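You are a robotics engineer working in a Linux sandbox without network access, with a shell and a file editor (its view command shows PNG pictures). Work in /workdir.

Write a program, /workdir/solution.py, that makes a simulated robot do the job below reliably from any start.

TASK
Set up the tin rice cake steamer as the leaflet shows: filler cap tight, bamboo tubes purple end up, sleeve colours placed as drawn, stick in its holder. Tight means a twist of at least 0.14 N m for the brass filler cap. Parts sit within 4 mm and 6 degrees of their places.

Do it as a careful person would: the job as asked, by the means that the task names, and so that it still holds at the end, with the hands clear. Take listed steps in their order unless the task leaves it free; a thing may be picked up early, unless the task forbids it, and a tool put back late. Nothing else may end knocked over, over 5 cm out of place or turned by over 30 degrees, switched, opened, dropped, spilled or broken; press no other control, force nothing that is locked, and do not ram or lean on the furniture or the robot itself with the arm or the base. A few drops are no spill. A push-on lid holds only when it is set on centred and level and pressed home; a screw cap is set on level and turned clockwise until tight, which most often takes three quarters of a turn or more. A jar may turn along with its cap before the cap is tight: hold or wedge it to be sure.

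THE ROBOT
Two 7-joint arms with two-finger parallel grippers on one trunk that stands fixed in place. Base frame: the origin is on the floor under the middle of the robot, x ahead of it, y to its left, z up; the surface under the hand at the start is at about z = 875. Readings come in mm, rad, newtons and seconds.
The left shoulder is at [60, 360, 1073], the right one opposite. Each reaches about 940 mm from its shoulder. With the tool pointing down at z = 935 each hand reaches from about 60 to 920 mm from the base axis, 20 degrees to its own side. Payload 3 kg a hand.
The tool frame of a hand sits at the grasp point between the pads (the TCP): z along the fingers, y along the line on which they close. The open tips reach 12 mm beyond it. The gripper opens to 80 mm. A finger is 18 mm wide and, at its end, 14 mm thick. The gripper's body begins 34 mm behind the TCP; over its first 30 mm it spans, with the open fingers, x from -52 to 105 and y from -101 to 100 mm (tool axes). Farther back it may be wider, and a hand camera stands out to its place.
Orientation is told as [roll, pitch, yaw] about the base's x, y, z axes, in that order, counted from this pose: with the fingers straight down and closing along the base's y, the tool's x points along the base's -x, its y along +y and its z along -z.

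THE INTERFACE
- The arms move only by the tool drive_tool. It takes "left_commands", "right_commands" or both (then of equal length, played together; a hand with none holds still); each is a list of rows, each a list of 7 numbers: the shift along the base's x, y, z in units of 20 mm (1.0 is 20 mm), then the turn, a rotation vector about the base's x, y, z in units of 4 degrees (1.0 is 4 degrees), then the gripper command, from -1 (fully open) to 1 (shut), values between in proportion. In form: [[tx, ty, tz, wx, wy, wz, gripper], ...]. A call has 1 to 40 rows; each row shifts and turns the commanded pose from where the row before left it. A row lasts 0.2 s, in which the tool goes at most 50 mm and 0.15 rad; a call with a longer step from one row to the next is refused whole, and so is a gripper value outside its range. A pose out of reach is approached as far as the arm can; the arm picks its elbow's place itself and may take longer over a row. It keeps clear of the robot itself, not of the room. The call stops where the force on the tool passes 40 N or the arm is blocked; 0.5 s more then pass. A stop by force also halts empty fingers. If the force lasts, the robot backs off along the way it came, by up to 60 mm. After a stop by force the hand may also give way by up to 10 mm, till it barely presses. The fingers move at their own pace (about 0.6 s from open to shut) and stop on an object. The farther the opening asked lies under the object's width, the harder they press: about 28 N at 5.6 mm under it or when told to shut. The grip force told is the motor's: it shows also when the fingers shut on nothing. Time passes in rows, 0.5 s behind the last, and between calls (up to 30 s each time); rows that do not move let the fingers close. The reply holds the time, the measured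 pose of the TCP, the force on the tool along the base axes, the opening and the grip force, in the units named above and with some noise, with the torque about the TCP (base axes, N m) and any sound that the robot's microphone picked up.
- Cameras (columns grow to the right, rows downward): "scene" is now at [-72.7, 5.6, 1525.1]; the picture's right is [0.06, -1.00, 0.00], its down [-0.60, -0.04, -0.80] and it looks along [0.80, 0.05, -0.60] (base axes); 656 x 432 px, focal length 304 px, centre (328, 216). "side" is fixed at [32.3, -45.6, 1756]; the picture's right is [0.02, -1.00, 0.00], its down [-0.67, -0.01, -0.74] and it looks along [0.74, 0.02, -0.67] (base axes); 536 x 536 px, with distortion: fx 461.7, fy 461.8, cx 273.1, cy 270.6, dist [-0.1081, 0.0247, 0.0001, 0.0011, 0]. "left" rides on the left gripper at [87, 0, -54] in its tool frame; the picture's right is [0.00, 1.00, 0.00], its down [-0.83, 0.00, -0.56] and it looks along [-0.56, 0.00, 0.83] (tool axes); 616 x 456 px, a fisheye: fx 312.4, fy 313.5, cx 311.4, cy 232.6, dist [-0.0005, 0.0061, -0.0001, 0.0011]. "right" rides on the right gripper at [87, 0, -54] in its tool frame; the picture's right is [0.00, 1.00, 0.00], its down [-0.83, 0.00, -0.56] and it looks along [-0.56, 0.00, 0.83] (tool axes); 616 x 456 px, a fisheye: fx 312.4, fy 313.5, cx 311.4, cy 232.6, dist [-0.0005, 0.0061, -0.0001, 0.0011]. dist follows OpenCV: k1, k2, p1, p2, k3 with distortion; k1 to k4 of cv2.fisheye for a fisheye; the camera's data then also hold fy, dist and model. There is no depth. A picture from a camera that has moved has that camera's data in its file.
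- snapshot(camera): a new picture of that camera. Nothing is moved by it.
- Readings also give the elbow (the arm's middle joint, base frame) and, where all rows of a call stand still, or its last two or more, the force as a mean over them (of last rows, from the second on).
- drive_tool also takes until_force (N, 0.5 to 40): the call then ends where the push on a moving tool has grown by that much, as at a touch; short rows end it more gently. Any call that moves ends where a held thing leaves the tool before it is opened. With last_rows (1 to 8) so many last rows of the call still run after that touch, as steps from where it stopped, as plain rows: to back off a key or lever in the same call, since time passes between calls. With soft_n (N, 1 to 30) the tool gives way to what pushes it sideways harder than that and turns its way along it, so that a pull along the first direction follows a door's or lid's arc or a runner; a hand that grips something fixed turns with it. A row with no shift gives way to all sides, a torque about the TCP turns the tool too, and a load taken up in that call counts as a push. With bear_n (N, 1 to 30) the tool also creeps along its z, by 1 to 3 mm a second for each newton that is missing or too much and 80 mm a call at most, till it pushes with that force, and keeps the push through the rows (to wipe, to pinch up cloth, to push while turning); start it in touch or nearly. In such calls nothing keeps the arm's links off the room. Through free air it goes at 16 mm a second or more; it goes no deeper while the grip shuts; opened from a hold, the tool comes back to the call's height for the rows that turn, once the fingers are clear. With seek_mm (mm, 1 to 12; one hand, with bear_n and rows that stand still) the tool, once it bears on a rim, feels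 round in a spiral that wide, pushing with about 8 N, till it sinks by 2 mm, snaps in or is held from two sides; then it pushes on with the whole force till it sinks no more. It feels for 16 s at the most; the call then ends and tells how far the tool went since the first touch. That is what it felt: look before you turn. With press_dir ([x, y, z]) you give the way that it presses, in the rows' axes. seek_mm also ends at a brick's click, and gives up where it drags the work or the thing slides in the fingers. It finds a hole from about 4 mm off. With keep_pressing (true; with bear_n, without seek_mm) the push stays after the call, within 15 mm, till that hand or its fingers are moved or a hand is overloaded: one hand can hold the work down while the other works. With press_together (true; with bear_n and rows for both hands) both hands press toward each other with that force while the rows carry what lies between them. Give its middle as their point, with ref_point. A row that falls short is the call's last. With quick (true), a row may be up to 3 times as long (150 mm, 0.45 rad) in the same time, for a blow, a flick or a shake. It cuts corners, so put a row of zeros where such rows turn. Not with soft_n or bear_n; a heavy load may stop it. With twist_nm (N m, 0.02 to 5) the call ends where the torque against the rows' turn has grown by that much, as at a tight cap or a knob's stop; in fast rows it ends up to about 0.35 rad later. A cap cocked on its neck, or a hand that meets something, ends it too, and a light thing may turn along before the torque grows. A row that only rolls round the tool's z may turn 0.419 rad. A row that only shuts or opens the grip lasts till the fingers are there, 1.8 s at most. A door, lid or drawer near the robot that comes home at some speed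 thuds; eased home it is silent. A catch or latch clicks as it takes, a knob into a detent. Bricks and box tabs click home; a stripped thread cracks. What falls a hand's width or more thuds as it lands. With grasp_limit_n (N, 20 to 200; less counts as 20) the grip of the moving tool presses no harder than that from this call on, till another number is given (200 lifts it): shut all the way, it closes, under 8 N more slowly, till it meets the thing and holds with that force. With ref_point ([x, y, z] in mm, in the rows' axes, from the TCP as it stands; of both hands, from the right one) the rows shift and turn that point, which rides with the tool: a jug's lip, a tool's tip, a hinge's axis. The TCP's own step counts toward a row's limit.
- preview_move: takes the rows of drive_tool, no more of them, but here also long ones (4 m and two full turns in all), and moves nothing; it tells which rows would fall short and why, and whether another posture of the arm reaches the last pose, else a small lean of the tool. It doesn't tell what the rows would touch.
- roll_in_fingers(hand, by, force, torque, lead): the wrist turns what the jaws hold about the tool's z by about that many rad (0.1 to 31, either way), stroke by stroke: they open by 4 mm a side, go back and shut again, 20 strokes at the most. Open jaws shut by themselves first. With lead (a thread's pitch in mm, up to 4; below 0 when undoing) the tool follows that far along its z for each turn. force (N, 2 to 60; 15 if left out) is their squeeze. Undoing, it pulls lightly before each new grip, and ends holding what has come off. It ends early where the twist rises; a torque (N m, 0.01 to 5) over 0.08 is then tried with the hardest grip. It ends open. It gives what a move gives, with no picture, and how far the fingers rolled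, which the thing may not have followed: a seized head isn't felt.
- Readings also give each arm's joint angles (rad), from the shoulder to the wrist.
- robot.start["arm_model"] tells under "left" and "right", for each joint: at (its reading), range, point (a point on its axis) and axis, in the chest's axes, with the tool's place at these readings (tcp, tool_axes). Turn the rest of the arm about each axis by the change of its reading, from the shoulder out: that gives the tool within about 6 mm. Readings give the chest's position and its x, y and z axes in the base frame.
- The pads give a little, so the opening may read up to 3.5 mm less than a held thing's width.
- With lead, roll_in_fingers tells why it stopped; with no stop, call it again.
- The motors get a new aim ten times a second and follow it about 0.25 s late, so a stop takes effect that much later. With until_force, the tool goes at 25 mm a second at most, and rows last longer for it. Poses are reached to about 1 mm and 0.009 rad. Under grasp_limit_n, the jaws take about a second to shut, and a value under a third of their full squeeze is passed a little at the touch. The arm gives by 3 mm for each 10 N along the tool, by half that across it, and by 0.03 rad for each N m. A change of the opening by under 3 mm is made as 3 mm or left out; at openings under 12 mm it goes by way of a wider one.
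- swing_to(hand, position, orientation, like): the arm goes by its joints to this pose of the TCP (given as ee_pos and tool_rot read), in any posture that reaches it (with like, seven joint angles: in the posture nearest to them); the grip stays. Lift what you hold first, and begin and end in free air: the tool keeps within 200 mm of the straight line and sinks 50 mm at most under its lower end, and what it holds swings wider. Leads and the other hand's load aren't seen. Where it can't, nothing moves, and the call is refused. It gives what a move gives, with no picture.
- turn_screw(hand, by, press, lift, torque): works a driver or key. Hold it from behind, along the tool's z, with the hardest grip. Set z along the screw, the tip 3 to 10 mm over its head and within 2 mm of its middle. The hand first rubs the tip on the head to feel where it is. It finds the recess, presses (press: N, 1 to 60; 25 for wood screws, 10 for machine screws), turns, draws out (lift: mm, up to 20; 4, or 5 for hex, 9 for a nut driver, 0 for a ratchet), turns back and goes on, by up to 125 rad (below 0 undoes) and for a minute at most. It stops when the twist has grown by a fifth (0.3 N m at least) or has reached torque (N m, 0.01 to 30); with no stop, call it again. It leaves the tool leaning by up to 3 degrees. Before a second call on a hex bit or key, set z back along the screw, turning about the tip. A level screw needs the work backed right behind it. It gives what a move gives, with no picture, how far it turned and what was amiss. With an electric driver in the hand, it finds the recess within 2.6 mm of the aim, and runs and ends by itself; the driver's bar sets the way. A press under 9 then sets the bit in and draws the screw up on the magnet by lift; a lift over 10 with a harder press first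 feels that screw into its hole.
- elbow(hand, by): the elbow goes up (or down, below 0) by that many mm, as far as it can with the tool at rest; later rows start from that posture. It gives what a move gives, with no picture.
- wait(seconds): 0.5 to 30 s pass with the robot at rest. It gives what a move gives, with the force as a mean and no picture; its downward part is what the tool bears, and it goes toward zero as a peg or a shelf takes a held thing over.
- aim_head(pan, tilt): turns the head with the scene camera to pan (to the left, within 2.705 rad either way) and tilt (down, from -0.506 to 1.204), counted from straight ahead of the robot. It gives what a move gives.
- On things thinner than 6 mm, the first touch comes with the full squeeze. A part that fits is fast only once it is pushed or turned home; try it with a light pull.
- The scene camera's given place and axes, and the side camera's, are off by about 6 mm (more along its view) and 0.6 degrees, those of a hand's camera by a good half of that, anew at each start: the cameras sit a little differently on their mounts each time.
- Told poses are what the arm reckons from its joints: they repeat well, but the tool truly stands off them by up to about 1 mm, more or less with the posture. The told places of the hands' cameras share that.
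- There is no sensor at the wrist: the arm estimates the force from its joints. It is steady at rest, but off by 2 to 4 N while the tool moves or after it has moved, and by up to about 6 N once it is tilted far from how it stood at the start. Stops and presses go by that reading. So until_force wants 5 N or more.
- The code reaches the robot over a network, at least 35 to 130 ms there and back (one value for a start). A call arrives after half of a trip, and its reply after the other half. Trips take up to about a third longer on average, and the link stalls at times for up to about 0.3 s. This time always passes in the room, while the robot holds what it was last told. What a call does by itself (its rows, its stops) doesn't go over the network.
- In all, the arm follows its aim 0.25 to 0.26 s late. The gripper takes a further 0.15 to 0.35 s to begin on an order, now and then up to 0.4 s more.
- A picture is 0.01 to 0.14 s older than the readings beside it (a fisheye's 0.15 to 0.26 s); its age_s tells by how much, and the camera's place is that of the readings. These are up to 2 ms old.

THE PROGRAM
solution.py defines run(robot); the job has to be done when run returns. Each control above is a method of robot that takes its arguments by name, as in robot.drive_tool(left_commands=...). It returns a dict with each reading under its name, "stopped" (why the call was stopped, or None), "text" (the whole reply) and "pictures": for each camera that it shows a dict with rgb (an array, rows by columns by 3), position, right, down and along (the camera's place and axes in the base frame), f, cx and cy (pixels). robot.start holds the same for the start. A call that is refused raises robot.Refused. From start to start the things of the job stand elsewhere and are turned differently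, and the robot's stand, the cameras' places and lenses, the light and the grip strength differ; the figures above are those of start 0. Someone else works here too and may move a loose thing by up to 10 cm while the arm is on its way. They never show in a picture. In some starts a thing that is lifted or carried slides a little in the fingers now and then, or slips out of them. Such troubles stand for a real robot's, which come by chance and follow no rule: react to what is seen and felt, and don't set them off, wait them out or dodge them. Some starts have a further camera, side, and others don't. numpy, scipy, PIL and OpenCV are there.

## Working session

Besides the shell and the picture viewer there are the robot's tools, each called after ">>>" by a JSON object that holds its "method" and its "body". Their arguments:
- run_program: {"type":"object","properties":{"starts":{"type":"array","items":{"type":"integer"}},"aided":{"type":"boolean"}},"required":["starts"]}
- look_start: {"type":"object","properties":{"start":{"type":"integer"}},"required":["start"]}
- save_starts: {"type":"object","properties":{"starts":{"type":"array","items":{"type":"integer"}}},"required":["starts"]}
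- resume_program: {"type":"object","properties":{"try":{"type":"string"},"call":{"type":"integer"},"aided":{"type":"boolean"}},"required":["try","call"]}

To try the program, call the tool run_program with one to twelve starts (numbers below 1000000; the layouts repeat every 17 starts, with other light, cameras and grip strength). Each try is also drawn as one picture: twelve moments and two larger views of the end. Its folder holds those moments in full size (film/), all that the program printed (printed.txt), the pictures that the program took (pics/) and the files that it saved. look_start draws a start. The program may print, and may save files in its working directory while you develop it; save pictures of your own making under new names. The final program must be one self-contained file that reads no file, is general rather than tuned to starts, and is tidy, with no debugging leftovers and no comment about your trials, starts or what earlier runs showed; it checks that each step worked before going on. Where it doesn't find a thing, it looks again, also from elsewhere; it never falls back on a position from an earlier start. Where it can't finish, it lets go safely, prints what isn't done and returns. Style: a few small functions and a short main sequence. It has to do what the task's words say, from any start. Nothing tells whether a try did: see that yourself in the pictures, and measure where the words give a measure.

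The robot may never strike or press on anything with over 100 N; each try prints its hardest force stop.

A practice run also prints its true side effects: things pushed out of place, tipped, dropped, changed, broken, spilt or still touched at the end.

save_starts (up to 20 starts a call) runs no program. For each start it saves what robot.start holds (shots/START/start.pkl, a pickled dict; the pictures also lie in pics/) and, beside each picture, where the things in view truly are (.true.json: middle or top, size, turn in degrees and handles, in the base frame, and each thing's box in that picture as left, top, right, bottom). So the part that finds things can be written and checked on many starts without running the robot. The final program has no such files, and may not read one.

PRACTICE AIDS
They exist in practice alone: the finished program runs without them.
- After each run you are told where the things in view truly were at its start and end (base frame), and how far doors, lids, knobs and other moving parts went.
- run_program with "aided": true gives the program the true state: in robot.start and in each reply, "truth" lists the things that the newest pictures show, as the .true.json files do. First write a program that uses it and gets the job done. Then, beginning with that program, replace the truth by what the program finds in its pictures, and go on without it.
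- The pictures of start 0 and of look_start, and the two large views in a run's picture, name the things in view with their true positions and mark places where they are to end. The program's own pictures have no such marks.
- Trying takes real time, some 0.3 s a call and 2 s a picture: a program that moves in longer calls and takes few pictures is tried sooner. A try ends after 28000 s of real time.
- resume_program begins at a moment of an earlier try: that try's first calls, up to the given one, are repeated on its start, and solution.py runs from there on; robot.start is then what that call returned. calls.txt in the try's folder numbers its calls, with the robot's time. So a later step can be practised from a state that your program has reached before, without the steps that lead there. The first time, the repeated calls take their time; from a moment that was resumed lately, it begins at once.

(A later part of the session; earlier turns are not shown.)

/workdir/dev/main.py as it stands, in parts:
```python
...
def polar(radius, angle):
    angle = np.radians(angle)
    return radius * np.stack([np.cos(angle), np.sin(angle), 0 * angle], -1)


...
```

>>> {"method": "run_program", "body": {"starts": [137,138,139,140,141,142,143,144,145,146,147,148]}}

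```text
start 137: the program ran to its end; ended at 940 s after 508 calls; force stops 0; side effects: none; picture: runs/064_start137/film.png
truly, at the start (base frame, mm): tin steamer boiler middle [737.0, 242.0, 935.0], turned -86.0 degrees; tin nozzle lid middle [742.0, -6.0, 898.0], turned -54.0 degrees; bamboo tube middle [801.0, -156.0, 956.0], turned -89.0 degrees; cloth grip sleeve middle [698.0, -195.0, 916.0], turned -89.0 degrees; bamboo tube middle [802.0, -212.0, 956.0], turned -89.0 degrees; cloth grip sleeve middle [700.0, -259.0, 916.0], turned -89.0 degrees; bamboo tube middle [803.0, -268.0, 956.0], turned -89.0 degrees; cloth grip sleeve middle [697.0, -131.0, 916.0], turned -89.0 degrees; push stick middle [802.0, -314.0, 969.0], turned -89.0 degrees; brass filler cap middle [704.0, -312.0, 897.0], turned -89.0 degrees
truly, at the end (base frame, mm): tin steamer boiler middle [710.0, 195.0, 935.0], turned -86.0 degrees; tin nozzle lid middle [709.0, 195.0, 990.0], turned -86.0 degrees; bamboo tube middle [728.0, 242.0, 1058.0], turned 3.0 degrees; cloth grip sleeve middle [659.0, 192.0, 1042.0], turned -109.0 degrees; bamboo tube middle [733.0, 151.0, 1058.0], turned 20.0 degrees; cloth grip sleeve middle [734.0, 151.0, 1042.0], turned 103.0 degrees; bamboo tube middle [659.0, 191.0, 1058.0], turned 16.0 degrees; cloth grip sleeve middle [728.0, 242.0, 1042.0], turned -103.0 degrees; push stick middle [653.0, 117.0, 986.0], turned -54.0 degrees; brass filler cap middle [765.0, 199.0, 1000.0], turned 111.0 degrees; steamer leaflet middle [727.0, 605.0, 1008.0], turned -91.0 degrees
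truly, parts that move: bowl cabinet left drawer slides from 0 (shut) to 328 (open) mm: 0 at the start, 0 to 0 on the way, 0 at the end; baking cabinet right drawer slides from 0 (shut) to 328 (open) mm: 0 at the start, 0 to 0 on the way, 0 at the end; bowl cabinet right drawer slides from 0 (shut) to 328 (open) mm: 0 at the start, 0 to 0 on the way, 0 at the end; ice crusher lid turns from 0 (shut) to 110 (open) degrees: -0 at the start, -0 to -0 on the way, -0 at the end
put on the lid: the boiler has moved
The steamer is set up.

start 138: the program ran to its end; ended at 991 s after 545 calls; force stops 0; side effects: none; picture: runs/064_start138/film.png
truly, at the start (base frame, mm): tin steamer boiler middle [662.0, 239.0, 935.0], turned -90.0 degrees; tin nozzle lid middle [688.0, -7.0, 898.0], turned -53.0 degrees; bamboo tube middle [748.0, -157.0, 956.0], turned -88.0 degrees; cloth grip sleeve middle [647.0, -196.0, 916.0], turned -88.0 degrees; bamboo tube middle [750.0, -213.0, 956.0], turned -88.0 degrees; cloth grip sleeve middle [649.0, -260.0, 916.0], turned -88.0 degrees; bamboo tube middle [752.0, -269.0, 956.0], turned -88.0 degrees; cloth grip sleeve middle [644.0, -132.0, 916.0], turned -88.0 degrees; push stick middle [752.0, -315.0, 969.0], turned -88.0 degrees; brass filler cap middle [653.0, -314.0, 897.0], turned -88.0 degrees; ice block middle [861.0, 188.0, 896.0], turned -180.0 degrees; ice block middle [885.0, 140.0, 896.0], turned -180.0 degrees; steamer parts tray middle [692.0, -125.0, 892.0], turned -88.0 degrees; melamine bowl middle [885.0, 325.0, 903.0], turned -180.0 degrees; ice tub middle [885.0, 165.0, 890.0], turned -180.0 degrees; ice block middle [909.0, 188.0, 896.0], turned -180.0 degrees
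truly, at the end (base frame, mm): tin steamer boiler middle [662.0, 237.0, 935.0], turned -92.0 degrees; tin nozzle lid middle [663.0, 236.0, 990.0], turned -91.0 degrees; bamboo tube middle [684.0, 281.0, 1058.0], turned 5.0 degrees; cloth grip sleeve middle [612.0, 238.0, 1042.0], turned -46.0 degrees; bamboo tube middle [683.0, 191.0, 1058.0], turned 27.0 degrees; cloth grip sleeve middle [683.0, 191.0, 1042.0], turned -51.0 degrees; bamboo tube middle [612.0, 237.0, 1058.0], turned 23.0 degrees; cloth grip sleeve middle [684.0, 281.0, 1042.0], turned -35.0 degrees; push stick middle [597.0, 165.0, 986.0], turned -53.0 degrees; brass filler cap middle [717.0, 234.0, 1000.0], turned -173.0 degrees; steamer leaflet middle [682.0, 610.0, 1008.0], turned -93.0 degrees; steamer parts tray middle [692.0, -126.0, 892.0], turned -88.0 degrees
truly, parts that move: bowl cabinet left drawer slides from 0 (shut) to 328 (open) mm: 0 at the start, 0 to 0 on the way, 0 at the end; baking cabinet right drawer slides from 0 (shut) to 328 (open) mm: 0 at the start, 0 to 0 on the way, 0 at the end; bowl cabinet right drawer slides from 0 (shut) to 328 (open) mm: 0 at the start, 0 to 0 on the way, 0 at the end; ice crusher lid turns from 0 (shut) to 110 (open) degrees: -0 at the start, -0 to -0 on the way, -0 at the end
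put in the left tube: it has slid too far in the fingers
The steamer is set up.

start 139: the program ran to its end; ended at 898 s after 502 calls; force stops 0; side effects: none; picture: runs/064_start139/film.png
truly, at the start (base frame, mm): tin steamer boiler middle [738.0, 192.0, 935.0], turned -85.0 degrees; tin nozzle lid middle [740.0, -62.0, 898.0], turned -55.0 degrees; bamboo tube middle [795.0, -213.0, 956.0], turned -90.0 degrees; cloth grip sleeve middle [692.0, -249.0, 916.0], turned -90.0 degrees; bamboo tube middle [795.0, -269.0, 956.0], turned -90.0 degrees; cloth grip sleeve middle [692.0, -313.0, 916.0], turned -90.0 degrees; bamboo tube middle [795.0, -325.0, 956.0], turned -90.0 degrees; cloth grip sleeve middle [692.0, -185.0, 916.0], turned -90.0 degrees; push stick middle [793.0, -371.0, 969.0], turned -90.0 degrees; brass filler cap middle [695.0, -367.0, 897.0], turned -90.0 degrees
truly, at the end (base frame, mm): tin steamer boiler middle [740.0, 190.0, 935.0], turned -88.0 degrees; tin nozzle lid middle [739.0, 190.0, 990.0], turned -89.0 degrees; bamboo tube middle [760.0, 236.0, 1058.0], turned 6.0 degrees; cloth grip sleeve middle [689.0, 189.0, 1042.0], turned -48.0 degrees; bamboo tube middle [760.0, 145.0, 1058.0], turned 24.0 degrees; cloth grip sleeve middle [761.0, 145.0, 1042.0], turned -89.0 degrees; bamboo tube middle [688.0, 189.0, 1058.0], turned 19.0 degrees; cloth grip sleeve middle [760.0, 236.0, 1042.0], turned -48.0 degrees; push stick middle [680.0, 114.0, 986.0], turned -51.0 degrees; brass filler cap middle [794.0, 192.0, 1000.0], turned 173.0 degrees; steamer leaflet middle [744.0, 567.0, 1008.0], turned -92.0 degrees; steamer parts tray middle [740.0, -180.0, 892.0], turned -90.0 degrees
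truly, parts that move: bowl cabinet left drawer slides from 0 (shut) to 328 (open) mm: 0 at the start, 0 to 0 on the way, 0 at the end; bowl cabinet right drawer slides from 0 (shut) to 328 (open) mm: 0 at the start, 0 to 0 on the way, 0 at the end; ice crusher lid turns from 0 (shut) to 110 (open) degrees: -0 at the start, -0 to -0 on the way, -0 at the end
The steamer is set up.

start 140: the program ran to its end; ended at 936 s after 520 calls; force stops 0; side effects: none; picture: runs/064_start140/film.png
truly, at the start (base frame, mm): tin steamer boiler middle [670.0, 188.0, 935.0], turned -83.0 degrees; tin nozzle lid middle [688.0, -63.0, 898.0], turned -58.0 degrees; bamboo tube middle [736.0, -216.0, 956.0], turned -93.0 degrees; cloth grip sleeve middle [631.0, -247.0, 916.0], turned -93.0 degrees; bamboo tube middle [733.0, -272.0, 956.0], turned -93.0 degrees; cloth grip sleeve middle [628.0, -311.0, 916.0], turned -93.0 degrees; bamboo tube middle [730.0, -328.0, 956.0], turned -93.0 degrees; cloth grip sleeve middle [634.0, -183.0, 916.0], turned -93.0 degrees; push stick middle [726.0, -374.0, 969.0], turned -93.0 degrees; brass filler cap middle [628.0, -365.0, 897.0], turned -93.0 degrees; ice block middle [861.0, 138.0, 896.0], turned -180.0 degrees; steamer parts tray middle [682.0, -181.0, 892.0], turned -93.0 degrees; ice block middle [885.0, 90.0, 896.0], turned -180.0 degrees; ice tub middle [885.0, 115.0, 890.0], turned -180.0 degrees; melamine bowl middle [885.0, 275.0, 903.0], turned -180.0 degrees; ice block middle [909.0, 138.0, 896.0], turned -180.0 degrees
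truly, at the end (base frame, mm): tin steamer boiler middle [670.0, 187.0, 935.0], turned -86.0 degrees; tin nozzle lid middle [670.0, 186.0, 990.0], turned -85.0 degrees; bamboo tube middle [687.0, 233.0, 1058.0], turned 5.0 degrees; cloth grip sleeve middle [620.0, 181.0, 1042.0], turned -51.0 degrees; bamboo tube middle [694.0, 143.0, 1058.0], turned -27.0 degrees; cloth grip sleeve middle [694.0, 142.0, 1042.0], turned -44.0 degrees; bamboo tube middle [620.0, 182.0, 1058.0], turned 18.0 degrees; cloth grip sleeve middle [687.0, 232.0, 1042.0], turned -30.0 degrees; push stick middle [614.0, 108.0, 986.0], turned -51.0 degrees; brass filler cap middle [724.0, 191.0, 1000.0], turned -153.0 degrees; steamer leaflet middle [678.0, 578.0, 1008.0], turned -87.0 degrees; steamer parts tray middle [682.0, -180.0, 892.0], turned -93.0 degrees
truly, parts that move: bowl cabinet left drawer slides from 0 (shut) to 328 (open) mm: 0 at the start, 0 to 0 on the way, 0 at the end; bowl cabinet right drawer slides from 0 (shut) to 328 (open) mm: 0 at the start, 0 to 0 on the way, 0 at the end
The steamer is set up.

start 141: the program ran to its end; ended at 903 s after 495 calls; force stops 0; side effects: none; picture: runs/064_start141/film.png
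truly, at the start (base frame, mm): tin steamer boiler middle [696.0, 241.0, 935.0], turned -87.0 degrees; tin nozzle lid middle [698.0, -4.0, 898.0], turned -59.0 degrees; bamboo tube middle [741.0, -159.0, 956.0], turned -94.0 degrees; cloth grip sleeve middle [636.0, -187.0, 916.0], turned -94.0 degrees; bamboo tube middle [737.0, -215.0, 956.0], turned -94.0 degrees; cloth grip sleeve middle [631.0, -250.0, 916.0], turned -94.0 degrees; bamboo tube middle [732.0, -270.0, 956.0], turned -94.0 degrees; cloth grip sleeve middle [640.0, -123.0, 916.0], turned -94.0 degrees; push stick middle [727.0, -316.0, 969.0], turned -94.0 degrees; brass filler cap middle [629.0, -304.0, 897.0], turned -94.0 degrees; steamer parts tray middle [689.0, -122.0, 892.0], turned -94.0 degrees; calamansi middle [849.0, -457.0, 889.0], turned -101.0 degrees; ice block middle [861.0, 188.0, 896.0], turned -180.0 degrees; drinking glass middle [860.0, -185.0, 918.0], turned -180.0 degrees
truly, at the end (base frame, mm): tin steamer boiler middle [695.0, 240.0, 935.0], turned -89.0 degrees; tin nozzle lid middle [695.0, 239.0, 990.0], turned -89.0 degrees; bamboo tube middle [715.0, 285.0, 1058.0], turned 12.0 degrees; cloth grip sleeve middle [643.0, 239.0, 1042.0], turned -42.0 degrees; bamboo tube middle [717.0, 195.0, 1058.0], turned 30.0 degrees; cloth grip sleeve middle [718.0, 195.0, 1042.0], turned -48.0 degrees; bamboo tube middle [644.0, 238.0, 1058.0], turned 27.0 degrees; cloth grip sleeve middle [716.0, 285.0, 1042.0], turned -26.0 degrees; push stick middle [635.0, 164.0, 986.0], turned -56.0 degrees; brass filler cap middle [750.0, 241.0, 1000.0], turned -168.0 degrees; steamer leaflet middle [683.0, 603.0, 1008.0], turned -87.0 degrees; steamer parts tray middle [689.0, -121.0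, 892.0], turned -94.0 degrees
truly, parts that move: bowl cabinet left drawer slides from 0 (shut) to 328 (open) mm: 0 at the start, 0 to 0 on the way, 0 at the end; ice crusher lid turns from 0 (shut) to 110 (open) degrees: -0 at the start, -0 to -0 on the way, -0 at the end; bowl cabinet right drawer slides from 0 (shut) to 328 (open) mm: 0 at the start, 0 to 0 on the way, 0 at the end
The steamer is set up.

start 142: the program ran to its end; ended at 888 s after 499 calls; force stops 0; side effects: none; picture: runs/064_start142/film.png
truly, at the start (base frame, mm): tin steamer boiler middle [657.0, 251.0, 935.0], turned -91.0 degrees; tin nozzle lid middle [698.0, -5.0, 898.0], turned -59.0 degrees; bamboo tube middle [743.0, -159.0, 956.0], turned -94.0 degrees; cloth grip sleeve middle [637.0, -188.0, 916.0], turned -94.0 degrees; bamboo tube middle [739.0, -215.0, 956.0], turned -94.0 degrees; cloth grip sleeve middle [633.0, -252.0, 916.0], turned -94.0 degrees; bamboo tube middle [735.0, -271.0, 956.0], turned -94.0 degrees; cloth grip sleeve middle [642.0, -124.0, 916.0], turned -94.0 degrees; push stick middle [730.0, -317.0, 969.0], turned -94.0 degrees; brass filler cap middle [632.0, -306.0, 897.0], turned -94.0 degrees; ice block middle [861.0, 188.0, 896.0], turned 180.0 degrees; ice block middle [885.0, 140.0, 896.0], turned 180.0 degrees; ice tub middle [885.0, 165.0, 890.0], turned 180.0 degrees; ice block middle [909.0, 188.0, 896.0], turned 180.0 degrees; melamine bowl middle [885.0, 325.0, 903.0], turned 180.0 degrees; garlic clove middle [890.0, -10.0, 882.0], turned -90.0 degrees
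truly, at the end (base frame, mm): tin steamer boiler middle [657.0, 251.0, 935.0], turned -92.0 degrees; tin nozzle lid middle [656.0, 252.0, 990.0], turned -93.0 degrees; bamboo tube middle [680.0, 296.0, 1058.0], turned 14.0 degrees; cloth grip sleeve middle [607.0, 253.0, 1042.0], turned -60.0 degrees; bamboo tube middle [676.0, 205.0, 1058.0], turned 20.0 degrees; cloth grip sleeve middle [675.0, 206.0, 1042.0], turned 1.0 degrees; bamboo tube middle [607.0, 254.0, 1058.0], turned 18.0 degrees; cloth grip sleeve middle [681.0, 296.0, 1042.0], turned -52.0 degrees; push stick middle [593.0, 179.0, 986.0], turned -52.0 degrees; brass filler cap middle [712.0, 249.0, 1000.0], turned 172.0 degrees; steamer leaflet middle [674.0, 617.0, 1008.0], turned -92.0 degrees; steamer parts tray middle [690.0, -122.0, 892.0], turned -94.0 degrees
truly, parts that move: baking cabinet right drawer slides from 0 (shut) to 328 (open) mm: 0 at the start, 0 to 0 on the way, 0 at the end; bowl cabinet left drawer slides from 0 (shut) to 328 (open) mm: 0 at the start, 0 to 0 on the way, 0 at the end; bowl cabinet right drawer slides from 0 (shut) to 328 (open) mm: 0 at the start, 0 to 0 on the way, 0 at the end; ice crusher lid turns from 0 (shut) to 110 (open) degrees: -0 at the start, -0 to -0 on the way, -0 at the end
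The steamer is set up.

start 143: the program ran to its end; ended at 908 s after 492 calls; force stops 0; side effects: none; picture: runs/064_start143/film.png
truly, at the start (base frame, mm): tin steamer boiler middle [686.0, 253.0, 935.0], turned -96.0 degrees; tin nozzle lid middle [683.0, -9.0, 898.0], turned -57.0 degrees; bamboo tube middle [733.0, -161.0, 956.0], turned -92.0 degrees; cloth grip sleeve middle [629.0, -194.0, 916.0], turned -92.0 degrees; bamboo tube middle [732.0, -217.0, 956.0], turned -92.0 degrees; cloth grip sleeve middle [627.0, -258.0, 916.0], turned -92.0 degrees; bamboo tube middle [730.0, -273.0, 956.0], turned -92.0 degrees; cloth grip sleeve middle [631.0, -130.0, 916.0], turned -92.0 degrees; push stick middle [727.0, -319.0, 969.0], turned -92.0 degrees; brass filler cap middle [629.0, -312.0, 897.0], turned -92.0 degrees; steamer parts tray middle [679.0, -126.0, 892.0], turned -92.0 degrees
truly, at the end (base frame, mm): tin steamer boiler middle [687.0, 252.0, 935.0], turned -97.0 degrees; tin nozzle lid middle [686.0, 252.0, 990.0], turned -96.0 degrees; bamboo tube middle [713.0, 294.0, 1058.0], turned 18.0 degrees; cloth grip sleeve middle [637.0, 256.0, 1042.0], turned -56.0 degrees; bamboo tube middle [703.0, 204.0, 1058.0], turned 15.0 degrees; cloth grip sleeve middle [702.0, 204.0, 1042.0], turned 41.0 degrees; bamboo tube middle [637.0, 257.0, 1058.0], turned 22.0 degrees; cloth grip sleeve middle [714.0, 294.0, 1042.0], turned -59.0 degrees; push stick middle [618.0, 188.0, 987.0], turned -51.0 degrees; brass filler cap middle [742.0, 246.0, 1000.0], turned 165.0 degrees; steamer leaflet middle [676.0, 608.0, 1008.0], turned -87.0 degrees; steamer parts tray middle [679.0, -126.0, 892.0], turned -92.0 degrees
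truly, parts that move: bowl cabinet left drawer slides from 0 (shut) to 328 (open) mm: 0 at the start, 0 to 0 on the way, 0 at the end; bowl cabinet right drawer slides from 0 (shut) to 328 (open) mm: 0 at the start, 0 to 0 on the way, 0 at the end; ice crusher lid turns from 0 (shut) to 110 (open) degrees: -0 at the start, -0 to -0 on the way, -0 at the end
The steamer is set up.

start 144: the program ran to its end; ended at 980 s after 541 calls; force stops 0; side effects: none; picture: runs/064_start144/film.png
truly, at the start (base frame, mm): tin steamer boiler middle [688.0, 307.0, 935.0], turned -89.0 degrees; tin nozzle lid middle [679.0, 39.0, 898.0], turned -54.0 degrees; bamboo tube middle [738.0, -111.0, 956.0], turned -89.0 degrees; cloth grip sleeve middle [636.0, -149.0, 916.0], turned -89.0 degrees; bamboo tube middle [739.0, -167.0, 956.0], turned -89.0 degrees; cloth grip sleeve middle [637.0, -213.0, 916.0], turned -89.0 degrees; bamboo tube middle [740.0, -223.0, 956.0], turned -89.0 degrees; cloth grip sleeve middle [634.0, -85.0, 916.0], turned -89.0 degrees; push stick middle [740.0, -269.0, 969.0], turned -89.0 degrees; brass filler cap middle [641.0, -267.0, 897.0], turned -89.0 degrees; steamer parts tray middle [682.0, -79.0, 892.0], turned -89.0 degrees; ice block middle [861.0, 238.0, 896.0], turned 180.0 degrees
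truly, at the end (base frame, mm): tin steamer boiler middle [690.0, 307.0, 935.0], turned -91.0 degrees; tin nozzle lid middle [690.0, 307.0, 990.0], turned -91.0 degrees; bamboo tube middle [711.0, 352.0, 1058.0], turned 23.0 degrees; cloth grip sleeve middle [639.0, 306.0, 1042.0], turned -51.0 degrees; bamboo tube middle [710.0, 260.0, 1058.0], turned 18.0 degrees; cloth grip sleeve middle [710.0, 261.0, 1042.0], turned -3.0 degrees; bamboo tube middle [639.0, 307.0, 1058.0], turned 26.0 degrees; cloth grip sleeve middle [712.0, 352.0, 1042.0], turned -53.0 degrees; push stick middle [627.0, 234.0, 986.0], turned -50.0 degrees; brass filler cap middle [745.0, 306.0, 1000.0], turned 168.0 degrees; steamer leaflet middle [698.0, 658.0, 1008.0], turned -90.0 degrees
truly, parts that move: bowl cabinet left drawer slides from 0 (shut) to 328 (open) mm: 0 at the start, 0 to 0 on the way, 0 at the end; bowl cabinet right drawer slides from 0 (shut) to 328 (open) mm: 0 at the start, 0 to 0 on the way, 0 at the end; ice crusher lid turns from 0 (shut) to 110 (open) degrees: -0 at the start, -0 to -0 on the way, -0 at the end
put in the left tube: it has slid too far in the fingers
put in the red sleeve: it has slid too far in the fingers
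The steamer is set up.

start 145: the program ran to its end; ended at 944 s after 520 calls; force stops 0; side effects: none; picture: runs/064_start145/film.png
truly, at the start (base frame, mm): tin steamer boiler middle [669.0, 194.0, 935.0], turned -94.0 degrees; tin nozzle lid middle [678.0, -62.0, 898.0], turned -56.0 degrees; bamboo tube middle [730.0, -214.0, 956.0], turned -91.0 degrees; cloth grip sleeve middle [627.0, -248.0, 916.0], turned -91.0 degrees; bamboo tube middle [729.0, -270.0, 956.0], turned -91.0 degrees; cloth grip sleeve middle [625.0, -312.0, 916.0], turned -91.0 degrees; bamboo tube middle [728.0, -326.0, 956.0], turned -91.0 degrees; cloth grip sleeve middle [628.0, -184.0, 916.0], turned -91.0 degrees; push stick middle [726.0, -373.0, 969.0], turned -91.0 degrees; brass filler cap middle [627.0, -366.0, 897.0], turned -91.0 degrees; ice block middle [861.0, 138.0, 896.0], turned -180.0 degrees; steamer parts tray middle [676.0, -180.0, 892.0], turned -91.0 degrees; ice block middle [885.0, 90.0, 896.0], turned -180.0 degrees; ice tub middle [885.0, 115.0, 890.0], turned -180.0 degrees; ice block middle [909.0, 138.0, 896.0], turned -180.0 degrees; calamansi middle [849.0, -507.0, 889.0], turned -101.0 degrees
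truly, at the end (base frame, mm): tin steamer boiler middle [668.0, 193.0, 935.0], turned -94.0 degrees; tin nozzle lid middle [667.0, 192.0, 990.0], turned -93.0 degrees; bamboo tube middle [690.0, 237.0, 1058.0], turned 8.0 degrees; cloth grip sleeve middle [617.0, 195.0, 1042.0], turned -47.0 degrees; bamboo tube middle [686.0, 146.0, 1058.0], turned 25.0 degrees; cloth grip sleeve middle [685.0, 146.0, 1042.0], turned 6.0 degrees; bamboo tube middle [618.0, 195.0, 1058.0], turned 22.0 degrees; cloth grip sleeve middle [691.0, 237.0, 1042.0], turned -38.0 degrees; push stick middle [601.0, 123.0, 986.0], turned -49.0 degrees; brass filler cap middle [723.0, 189.0, 1000.0], turned -173.0 degrees; steamer leaflet middle [674.0, 540.0, 1008.0], turned -87.0 degrees; steamer parts tray middle [676.0, -180.0, 892.0], turned -91.0 degrees
truly, parts that move: bowl cabinet left drawer slides from 0 (shut) to 328 (open) mm: 0 at the start, 0 to 0 on the way, 0 at the end; bowl cabinet right drawer slides from 0 (shut) to 328 (open) mm: 0 at the start, 0 to 0 on the way, 0 at the end
The steamer is set up.

start 146: the program ran to its end; ended at 946 s after 524 calls; force stops 0; side effects: none; picture: runs/064_start146/film.png
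truly, at the start (base frame, mm): tin steamer boiler middle [682.0, 203.0, 935.0], turned -95.0 degrees; tin nozzle lid middle [686.0, -54.0, 898.0], turned -57.0 degrees; bamboo tube middle [736.0, -206.0, 956.0], turned -92.0 degrees; cloth grip sleeve middle [632.0, -239.0, 916.0], turned -92.0 degrees; bamboo tube middle [735.0, -262.0, 956.0], turned -92.0 degrees; cloth grip sleeve middle [630.0, -303.0, 916.0], turned -92.0 degrees; bamboo tube middle [733.0, -318.0, 956.0], turned -92.0 degrees; cloth grip sleeve middle [634.0, -175.0, 916.0], turned -92.0 degrees; push stick middle [729.0, -364.0, 969.0], turned -92.0 degrees; brass filler cap middle [631.0, -357.0, 897.0], turned -92.0 degrees; ice block middle [861.0, 138.0, 896.0], turned 180.0 degrees; ice block middle [885.0, 90.0, 896.0], turned 180.0 degrees; ice tub middle [885.0, 115.0, 890.0], turned 180.0 degrees; melamine bowl middle [885.0, 275.0, 903.0], turned 180.0 degrees; ice block middle [909.0, 138.0, 896.0], turned 180.0 degrees
truly, at the end (base frame, mm): tin steamer boiler middle [681.0, 202.0, 935.0], turned -97.0 degrees; tin nozzle lid middle [680.0, 202.0, 990.0], turned -96.0 degrees; bamboo tube middle [707.0, 245.0, 1058.0], turned 7.0 degrees; cloth grip sleeve middle [630.0, 207.0, 1042.0], turned -60.0 degrees; bamboo tube middle [696.0, 155.0, 1058.0], turned 14.0 degrees; cloth grip sleeve middle [696.0, 156.0, 1042.0], turned -63.0 degrees; bamboo tube middle [630.0, 207.0, 1058.0], turned 21.0 degrees; cloth grip sleeve middle [707.0, 245.0, 1042.0], turned -39.0 degrees; push stick middle [611.0, 136.0, 986.0], turned -50.0 degrees; brass filler cap middle [736.0, 195.0, 1000.0], turned -166.0 degrees; steamer leaflet middle [678.0, 562.0, 1008.0], turned -86.0 degrees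; steamer parts tray middle [682.0, -171.0, 892.0], turned -92.0 degrees
truly, parts that move: bowl cabinet left drawer slides from 0 (shut) to 328 (open) mm: 0 at the start, 0 to 0 on the way, 0 at the end; bowl cabinet right drawer slides from 0 (shut) to 328 (open) mm: 0 at the start, 0 to 0 on the way, 0 at the end; ice crusher lid turns from 0 (shut) to 110 (open) degrees: -0 at the start, -0 to -0 on the way, -0 at the end
The steamer is set up.

start 147: the program ran to its end; ended at 1270 s after 678 calls; force stops 0; side effects: none; picture: runs/064_start147/film.png
truly, at the start (base frame, mm): tin steamer boiler middle [679.0, 196.0, 935.0], turned -96.0 degrees; tin nozzle lid middle [690.0, -62.0, 898.0], turned -55.0 degrees; bamboo tube middle [745.0, -213.0, 956.0], turned -90.0 degrees; cloth grip sleeve middle [642.0, -249.0, 916.0], turned -90.0 degrees; bamboo tube middle [745.0, -269.0, 956.0], turned -90.0 degrees; cloth grip sleeve middle [642.0, -313.0, 916.0], turned -90.0 degrees; bamboo tube middle [745.0, -325.0, 956.0], turned -90.0 degrees; cloth grip sleeve middle [642.0, -185.0, 916.0], turned -90.0 degrees; push stick middle [743.0, -371.0, 969.0], turned -90.0 degrees; brass filler cap middle [645.0, -367.0, 897.0], turned -90.0 degrees; ice block middle [861.0, 138.0, 896.0], turned -180.0 degrees
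truly, at the end (base frame, mm): tin steamer boiler middle [679.0, 195.0, 935.0], turned -98.0 degrees; tin nozzle lid middle [680.0, 196.0, 990.0], turned -99.0 degrees; bamboo tube middle [708.0, 238.0, 1058.0], turned 18.0 degrees; cloth grip sleeve middle [630.0, 204.0, 1042.0], turned -60.0 degrees; bamboo tube middle [693.0, 148.0, 1058.0], turned 16.0 degrees; cloth grip sleeve middle [694.0, 149.0, 1042.0], turned -13.0 degrees; bamboo tube middle [630.0, 205.0, 1058.0], turned 22.0 degrees; cloth grip sleeve middle [708.0, 238.0, 1042.0], turned -47.0 degrees; push stick middle [608.0, 131.0, 986.0], turned -47.0 degrees; brass filler cap middle [734.0, 187.0, 1000.0], turned 10.0 degrees; steamer leaflet middle [677.0, 545.0, 1008.0], turned -89.0 degrees; steamer parts tray middle [690.0, -180.0, 892.0], turned -90.0 degrees
truly, parts that move: bowl cabinet left drawer slides from 0 (shut) to 328 (open) mm: 0 at the start, 0 to 0 on the way, 0 at the end; bowl cabinet right drawer slides from 0 (shut) to 328 (open) mm: 0 at the start, 0 to 0 on the way, 0 at the end
put on the cap: it slipped out of the fingers
While looking closely: the left hand cannot look there
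put on the cap: it is no longer there
put in the red sleeve: it has slid too far in the fingers
The steamer is set up.

start 148: the program ran to its end; ended at 909 s after 507 calls; force stops 0; side effects: none; picture: runs/064_start148/film.png
truly, at the start (base frame, mm): tin steamer boiler middle [665.0, 245.0, 935.0], turned -90.0 degrees; tin nozzle lid middle [690.0, -12.0, 898.0], turned -55.0 degrees; bamboo tube middle [745.0, -163.0, 956.0], turned -90.0 degrees; cloth grip sleeve middle [642.0, -199.0, 916.0], turned -90.0 degrees; bamboo tube middle [745.0, -219.0, 956.0], turned -90.0 degrees; cloth grip sleeve middle [642.0, -263.0, 916.0], turned -90.0 degrees; bamboo tube middle [745.0, -275.0, 956.0], turned -90.0 degrees; cloth grip sleeve middle [642.0, -135.0, 916.0], turned -90.0 degrees; push stick middle [743.0, -321.0, 969.0], turned -90.0 degrees; brass filler cap middle [645.0, -317.0, 897.0], turned -90.0 degrees; steamer parts tray middle [690.0, -130.0, 892.0], turned -90.0 degrees; calamansi middle [849.0, -457.0, 889.0], turned -101.0 degrees; ice block middle [861.0, 188.0, 896.0], turned -180.0 degrees; calamansi middle [851.0, -499.0, 888.0], turned 180.0 degrees
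truly, at the end (base frame, mm): tin steamer boiler middle [664.0, 243.0, 935.0], turned -92.0 degrees; tin nozzle lid middle [663.0, 243.0, 990.0], turned -92.0 degrees; bamboo tube middle [686.0, 287.0, 1058.0], turned 19.0 degrees; cloth grip sleeve middle [614.0, 245.0, 1042.0], turned -57.0 degrees; bamboo tube middle [683.0, 197.0, 1058.0], turned 25.0 degrees; cloth grip sleeve middle [683.0, 197.0, 1042.0], turned -63.0 degrees; bamboo tube middle [613.0, 245.0, 1058.0], turned 23.0 degrees; cloth grip sleeve middle [686.0, 287.0, 1042.0], turned -37.0 degrees; push stick middle [600.0, 171.0, 986.0], turned -49.0 degrees; brass filler cap middle [719.0, 241.0, 1000.0], turned -174.0 degrees; steamer leaflet middle [695.0, 628.0, 1008.0], turned -90.0 degrees; steamer parts tray middle [690.0, -130.0, 892.0], turned -90.0 degrees
truly, parts that move: bowl cabinet left drawer slides from 0 (shut) to 328 (open) mm: 0 at the start, 0 to 0 on the way, 0 at the end; mould plunger slides from 0 (shut) to 12 (open) mm: -0 at the start, -0 to -0 on the way, -0 at the end; bowl cabinet right drawer slides from 0 (shut) to 328 (open) mm: 0 at the start, 0 to 0 on the way, 0 at the end; ice crusher lid turns from 0 (shut) to 110 (open) degrees: -0 at the start, -0 to -0 on the way, -0 at the end
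The steamer is set up.
```

```bash
cd /workdir; cmp solution.py dev/main.py && cmp solution.py dev/main_064.py && echo same; ls runs/064_start147 runs/064_start147/pics | head -20; ls runs/064_start147/pics | tail -4; cat dev/pm.py
```

```text
same
runs/064_start147:
calls.txt
film
film.png
pics
printed.txt
solution.py

runs/064_start147/pics:
000_left.json
000_left.png
000_right.json
000_right.png
000_scene.json
000_scene.png
000_side.json
000_side.png
004_left.json
004_left.png
008_left.json
726_left.json
726_left.png
729_left.json
729_left.png
"""pm.py RUN first last [scale] : montage of the program's pictures between two call numbers"""
import cv2,glob,numpy as np,sys,json
r,a,b=sys.argv[1],int(sys.argv[2]),int(sys.argv[3]); s=float(sys.argv[4]) if len(sys.argv)>4 else .62
fs=[f for f in sorted(glob.glob(f'/workdir/runs/{r}/pics/*.png')) if a<=int(f.split('/')[-1].split('_')[0])<=b][:12]
ims=[]; n=4 if s<.7 else 3 if s<.9 else 2
for f in fs:
    im=cv2.resize(cv2.imread(f)[::-1,::-1],None,fx=s,fy=s); cv2.putText(im,f.split('/')[-1],(5,20),0,.6,(0,0,255),2); ims.append(im)
    print(f.split('/')[-1],np.round(json.load(open(f[:-3]+'json'))['position']))
while len(ims)%n: ims.append(0*ims[0])
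cv2.imwrite('/tmp/b.png',np.vstack([np.hstack(ims[i:i+n]) for i in range(0,len(ims),n)]))
```

```bash
cd /workdir; cat > dev/ends.py <<'E'
"""ends.py RUN : last close view and the leaflet's drawing of each try"""
import cv2,glob,numpy as np,sys
tiles=[]
for d in sorted(glob.glob(f'/workdir/runs/{sys.argv[1]}_*')):
    fs=sorted(glob.glob(d+'/pics/*_left.png'),key=lambda f:int(f.split('/')[-1].split('_')[0]))
    end=cv2.imread(fs[-1])[::-1,::-1][60:400,170:450]
    # the leaflet look is the 7th picture of the left hand after the start's, unless the survey was repeated
    leaf=cv2.imread(fs[7])[::-1,::-1][100:340,190:430]
    t=np.zeros((340,400,3),np.uint8); t[:,:280]=end; t[:120,280:]=cv2.resize(leaf[40:220,30:210],(120,120),interpolation=cv2.INTER_AREA)
    cv2.putText(t,d.split('start')[-1],(290,200),0,.9,(255,255,255),2); tiles.append(t)
while len(tiles)%4: tiles.append(0*tiles[0])
cv2.imwrite('/tmp/e.png',np.vstack([np.hstack(tiles[i:i+4]) for i in range(0,len(tiles),4)]))
E
dev/py dev/ends.py 064
```

```text
(no output)
```

View /tmp/e.png

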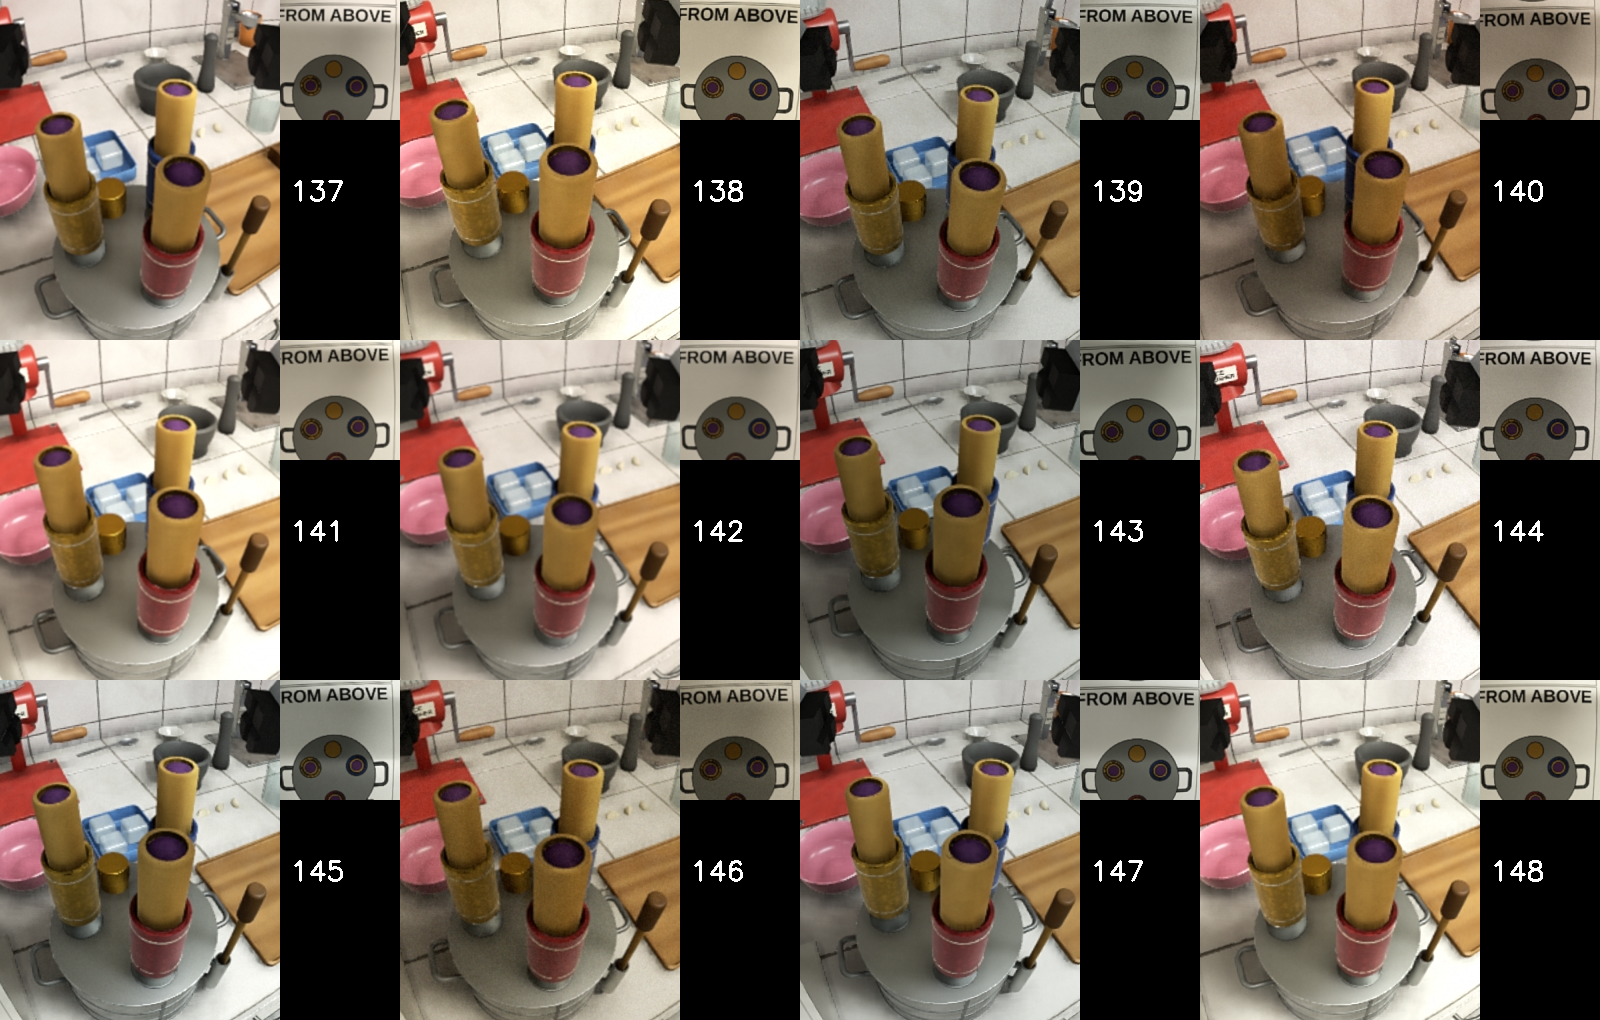

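```bash
cd /workdir; cat > dev/meas_end.py <<'E'
"""Offsets of the true end places from their seats. Row: start, boiler x y yaw, lid x y yaw, tubes L R F, sleeves L R F, stick, cap"""
import sys,numpy as np
from main import polar
for line in sys.stdin:
    v=np.array(line.split(),float); b,l=v[1:4],v[4:7]; P=v[7:].reshape(-1,2)
    at=lambda o,r,a:o[:2]+polar(r,a+o[2]+90)[:2]
    S=[at(l,50,a) for a in (65,-65,180)]; d=np.linalg.norm
    print(int(v[0]),'lid %.1f mm %d deg'%(d(l[:2]-b[:2]),abs(l[2]-b[2])),'tubes %.1f'%max(d(P[i]-S[i]) for i in range(3)),
          'sleeves %.1f'%max(d(P[3+i]-S[i]) for i in range(3)),'stick %.1f'%d(P[6]-at(b,96.3,-129.7)),'cap %.1f'%d(P[7]-at(b,55,0)))
E
dev/py dev/meas_end.py <<'E'
137 710 195 -86 709 195 -86 728 242 733 151 659 191 728 242 734 151 659 192 653 117 765 199
138 662 237 -92 663 236 -91 684 281 683 191 612 237 684 281 683 191 612 238 597 165 717 234
139 740 190 -88 739 190 -89 760 236 760 145 688 189 760 236 761 145 689 189 680 114 794 192
140 670 187 -86 670 186 -85 687 233 694 143 620 182 687 232 694 142 620 181 614 108 724 191
141 695 240 -89 695 239 -89 715 285 717 195 644 238 716 285 718 195 643 239 635 164 750 241
142 657 251 -92 656 252 -93 680 296 676 205 607 254 681 296 675 206 607 253 593 179 712 249
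143 687 252 -97 686 252 -96 713 294 703 204 637 257 714 294 702 204 637 256 618 188 742 246
144 690 307 -91 690 307 -91 711 352 710 260 639 307 712 352 710 261 639 306 627 234 745 306
145 668 193 -94 667 192 -93 690 237 686 146 618 195 691 237 685 146 617 195 601 123 723 189
146 681 202 -97 680 202 -96 707 245 696 155 630 207 707 245 696 156 630 207 611 136 736 195
147 679 195 -98 680 196 -99 708 238 693 148 630 205 708 238 694 149 630 204 608 131 734 187
148 664 243 -92 663 243 -92 686 287 683 197 613 245 686 287 683 197 614 245 600 171 719 241
E
grep -n -i -E "open\(['\"]|truth|pickle|json|import os|trial|start [0-9]|debug" solution.py; grep -n "#" solution.py | cut -c1-150 | grep -v -- "# --" ; wc -l solution.py; python3 -m pyflakes solution.py 2>&1 | head -5
```

```text
137 lid 1.0 mm 0 deg tubes 1.1 sleeves 1.1 stick 0.8 cap 0.2
138 lid 1.4 mm 1 deg tubes 1.0 sleeves 1.5 stick 0.9 cap 1.1
139 lid 1.0 mm 1 deg tubes 1.0 sleeves 0.7 stick 1.1 cap 1.0
140 lid 1.0 mm 1 deg tubes 1.0 sleeves 1.2 stick 0.8 cap 0.9
141 lid 1.0 mm 0 deg tubes 1.0 sleeves 2.2 stick 0.9 cap 0.0
142 lid 1.4 mm 1 deg tubes 1.4 sleeves 1.9 stick 0.1 cap 0.1
143 lid 1.0 mm 1 deg tubes 1.5 sleeves 2.4 stick 2.3 cap 0.8
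144 lid 0.0 mm 0 deg tubes 1.4 sleeves 2.1 stick 0.2 cap 0.0
145 lid 1.4 mm 1 deg tubes 1.0 sleeves 1.0 stick 0.6 cap 0.2
146 lid 1.0 mm 1 deg tubes 1.3 sleeves 1.3 stick 0.1 cap 0.5
147 lid 1.4 mm 1 deg tubes 1.3 sleeves 1.1 stick 0.8 cap 0.6
148 lid 1.0 mm 0 deg tubes 0.6 sleeves 1.0 stick 0.1 cap 0.1
19:TIGHT = .14                 # N m
79:    solids: list = ()       # cylinders: x, y, radius, bottom, top, radius of the bore
80:    rings: list = ()        # circles that show as edges: x, y, radius, z
81:    paint: list = ()        # circles that show in a colour: x, y, radius, z, colour
82:    lit: list = ()          # the same for a part that lies, if its flank looks lighter then
83:    foot: list = ()         # more rings, which give weight to the foot of a part in the hand
84:    bulk: list = ()         # more cylinders, only to keep clear of
85:    matt: bool = True       # whether the sides of the cylinders show as edges
86:    keyed: bool = False     # whether its heading matters
87:    least: float = .42      # the likeness from which it counts as seen
88:    grip: tuple = ()        # height of the grip, width there, leans of the hand
89:    slack: float = 8        # how far it may slide down in the fingers before it has to be taken anew
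90:    entry: tuple = ()       # how deep it goes into or over its base, and how much of that it slides by itself
91:    play: list = ((0, 0, 0),)   # turns by which it may be off its known pose
92:    mark: object = None     # a shape that shows at one of its ends only
101:SCALE = .415                # of the leaflet's view from above
138:# The least and the most hue, saturation and brightness; white has the brightness 1.
145:# How freely a fit may shift a thing along x, y and z and turn it about them.
423:STRETCH = 700               # of the arm from its shoulder, less the wrist's offset
424:STROKE = (55, 12), (-65, 12)    # the attitudes between which the left hand turns the cap
577:# The stretches of the counter over which the search begins.
579:# Spots on the tray, from where the lid lay: to pass a part from hand to hand, and to get one out of the way.
803:        if thing.shape is STICK:    # the more the hand leans, the farther it reaches over the holder
876:            hand.origin[0][:2] = thing.at[:2]       # its foot shows better once it is lifted
938:        hand.move(hand.at + (self.spare - lid.at) * FLAT / 2, step=15)      # out from under the boiler's handle
969:        if name == 'lid':       # with the camera over the boiler's middle
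994:                    hand.move(hand.at + UP)     # eases the pressure, which would make it lean in its holder
1123 solution.py
python3.13: No module named pyflakes
```

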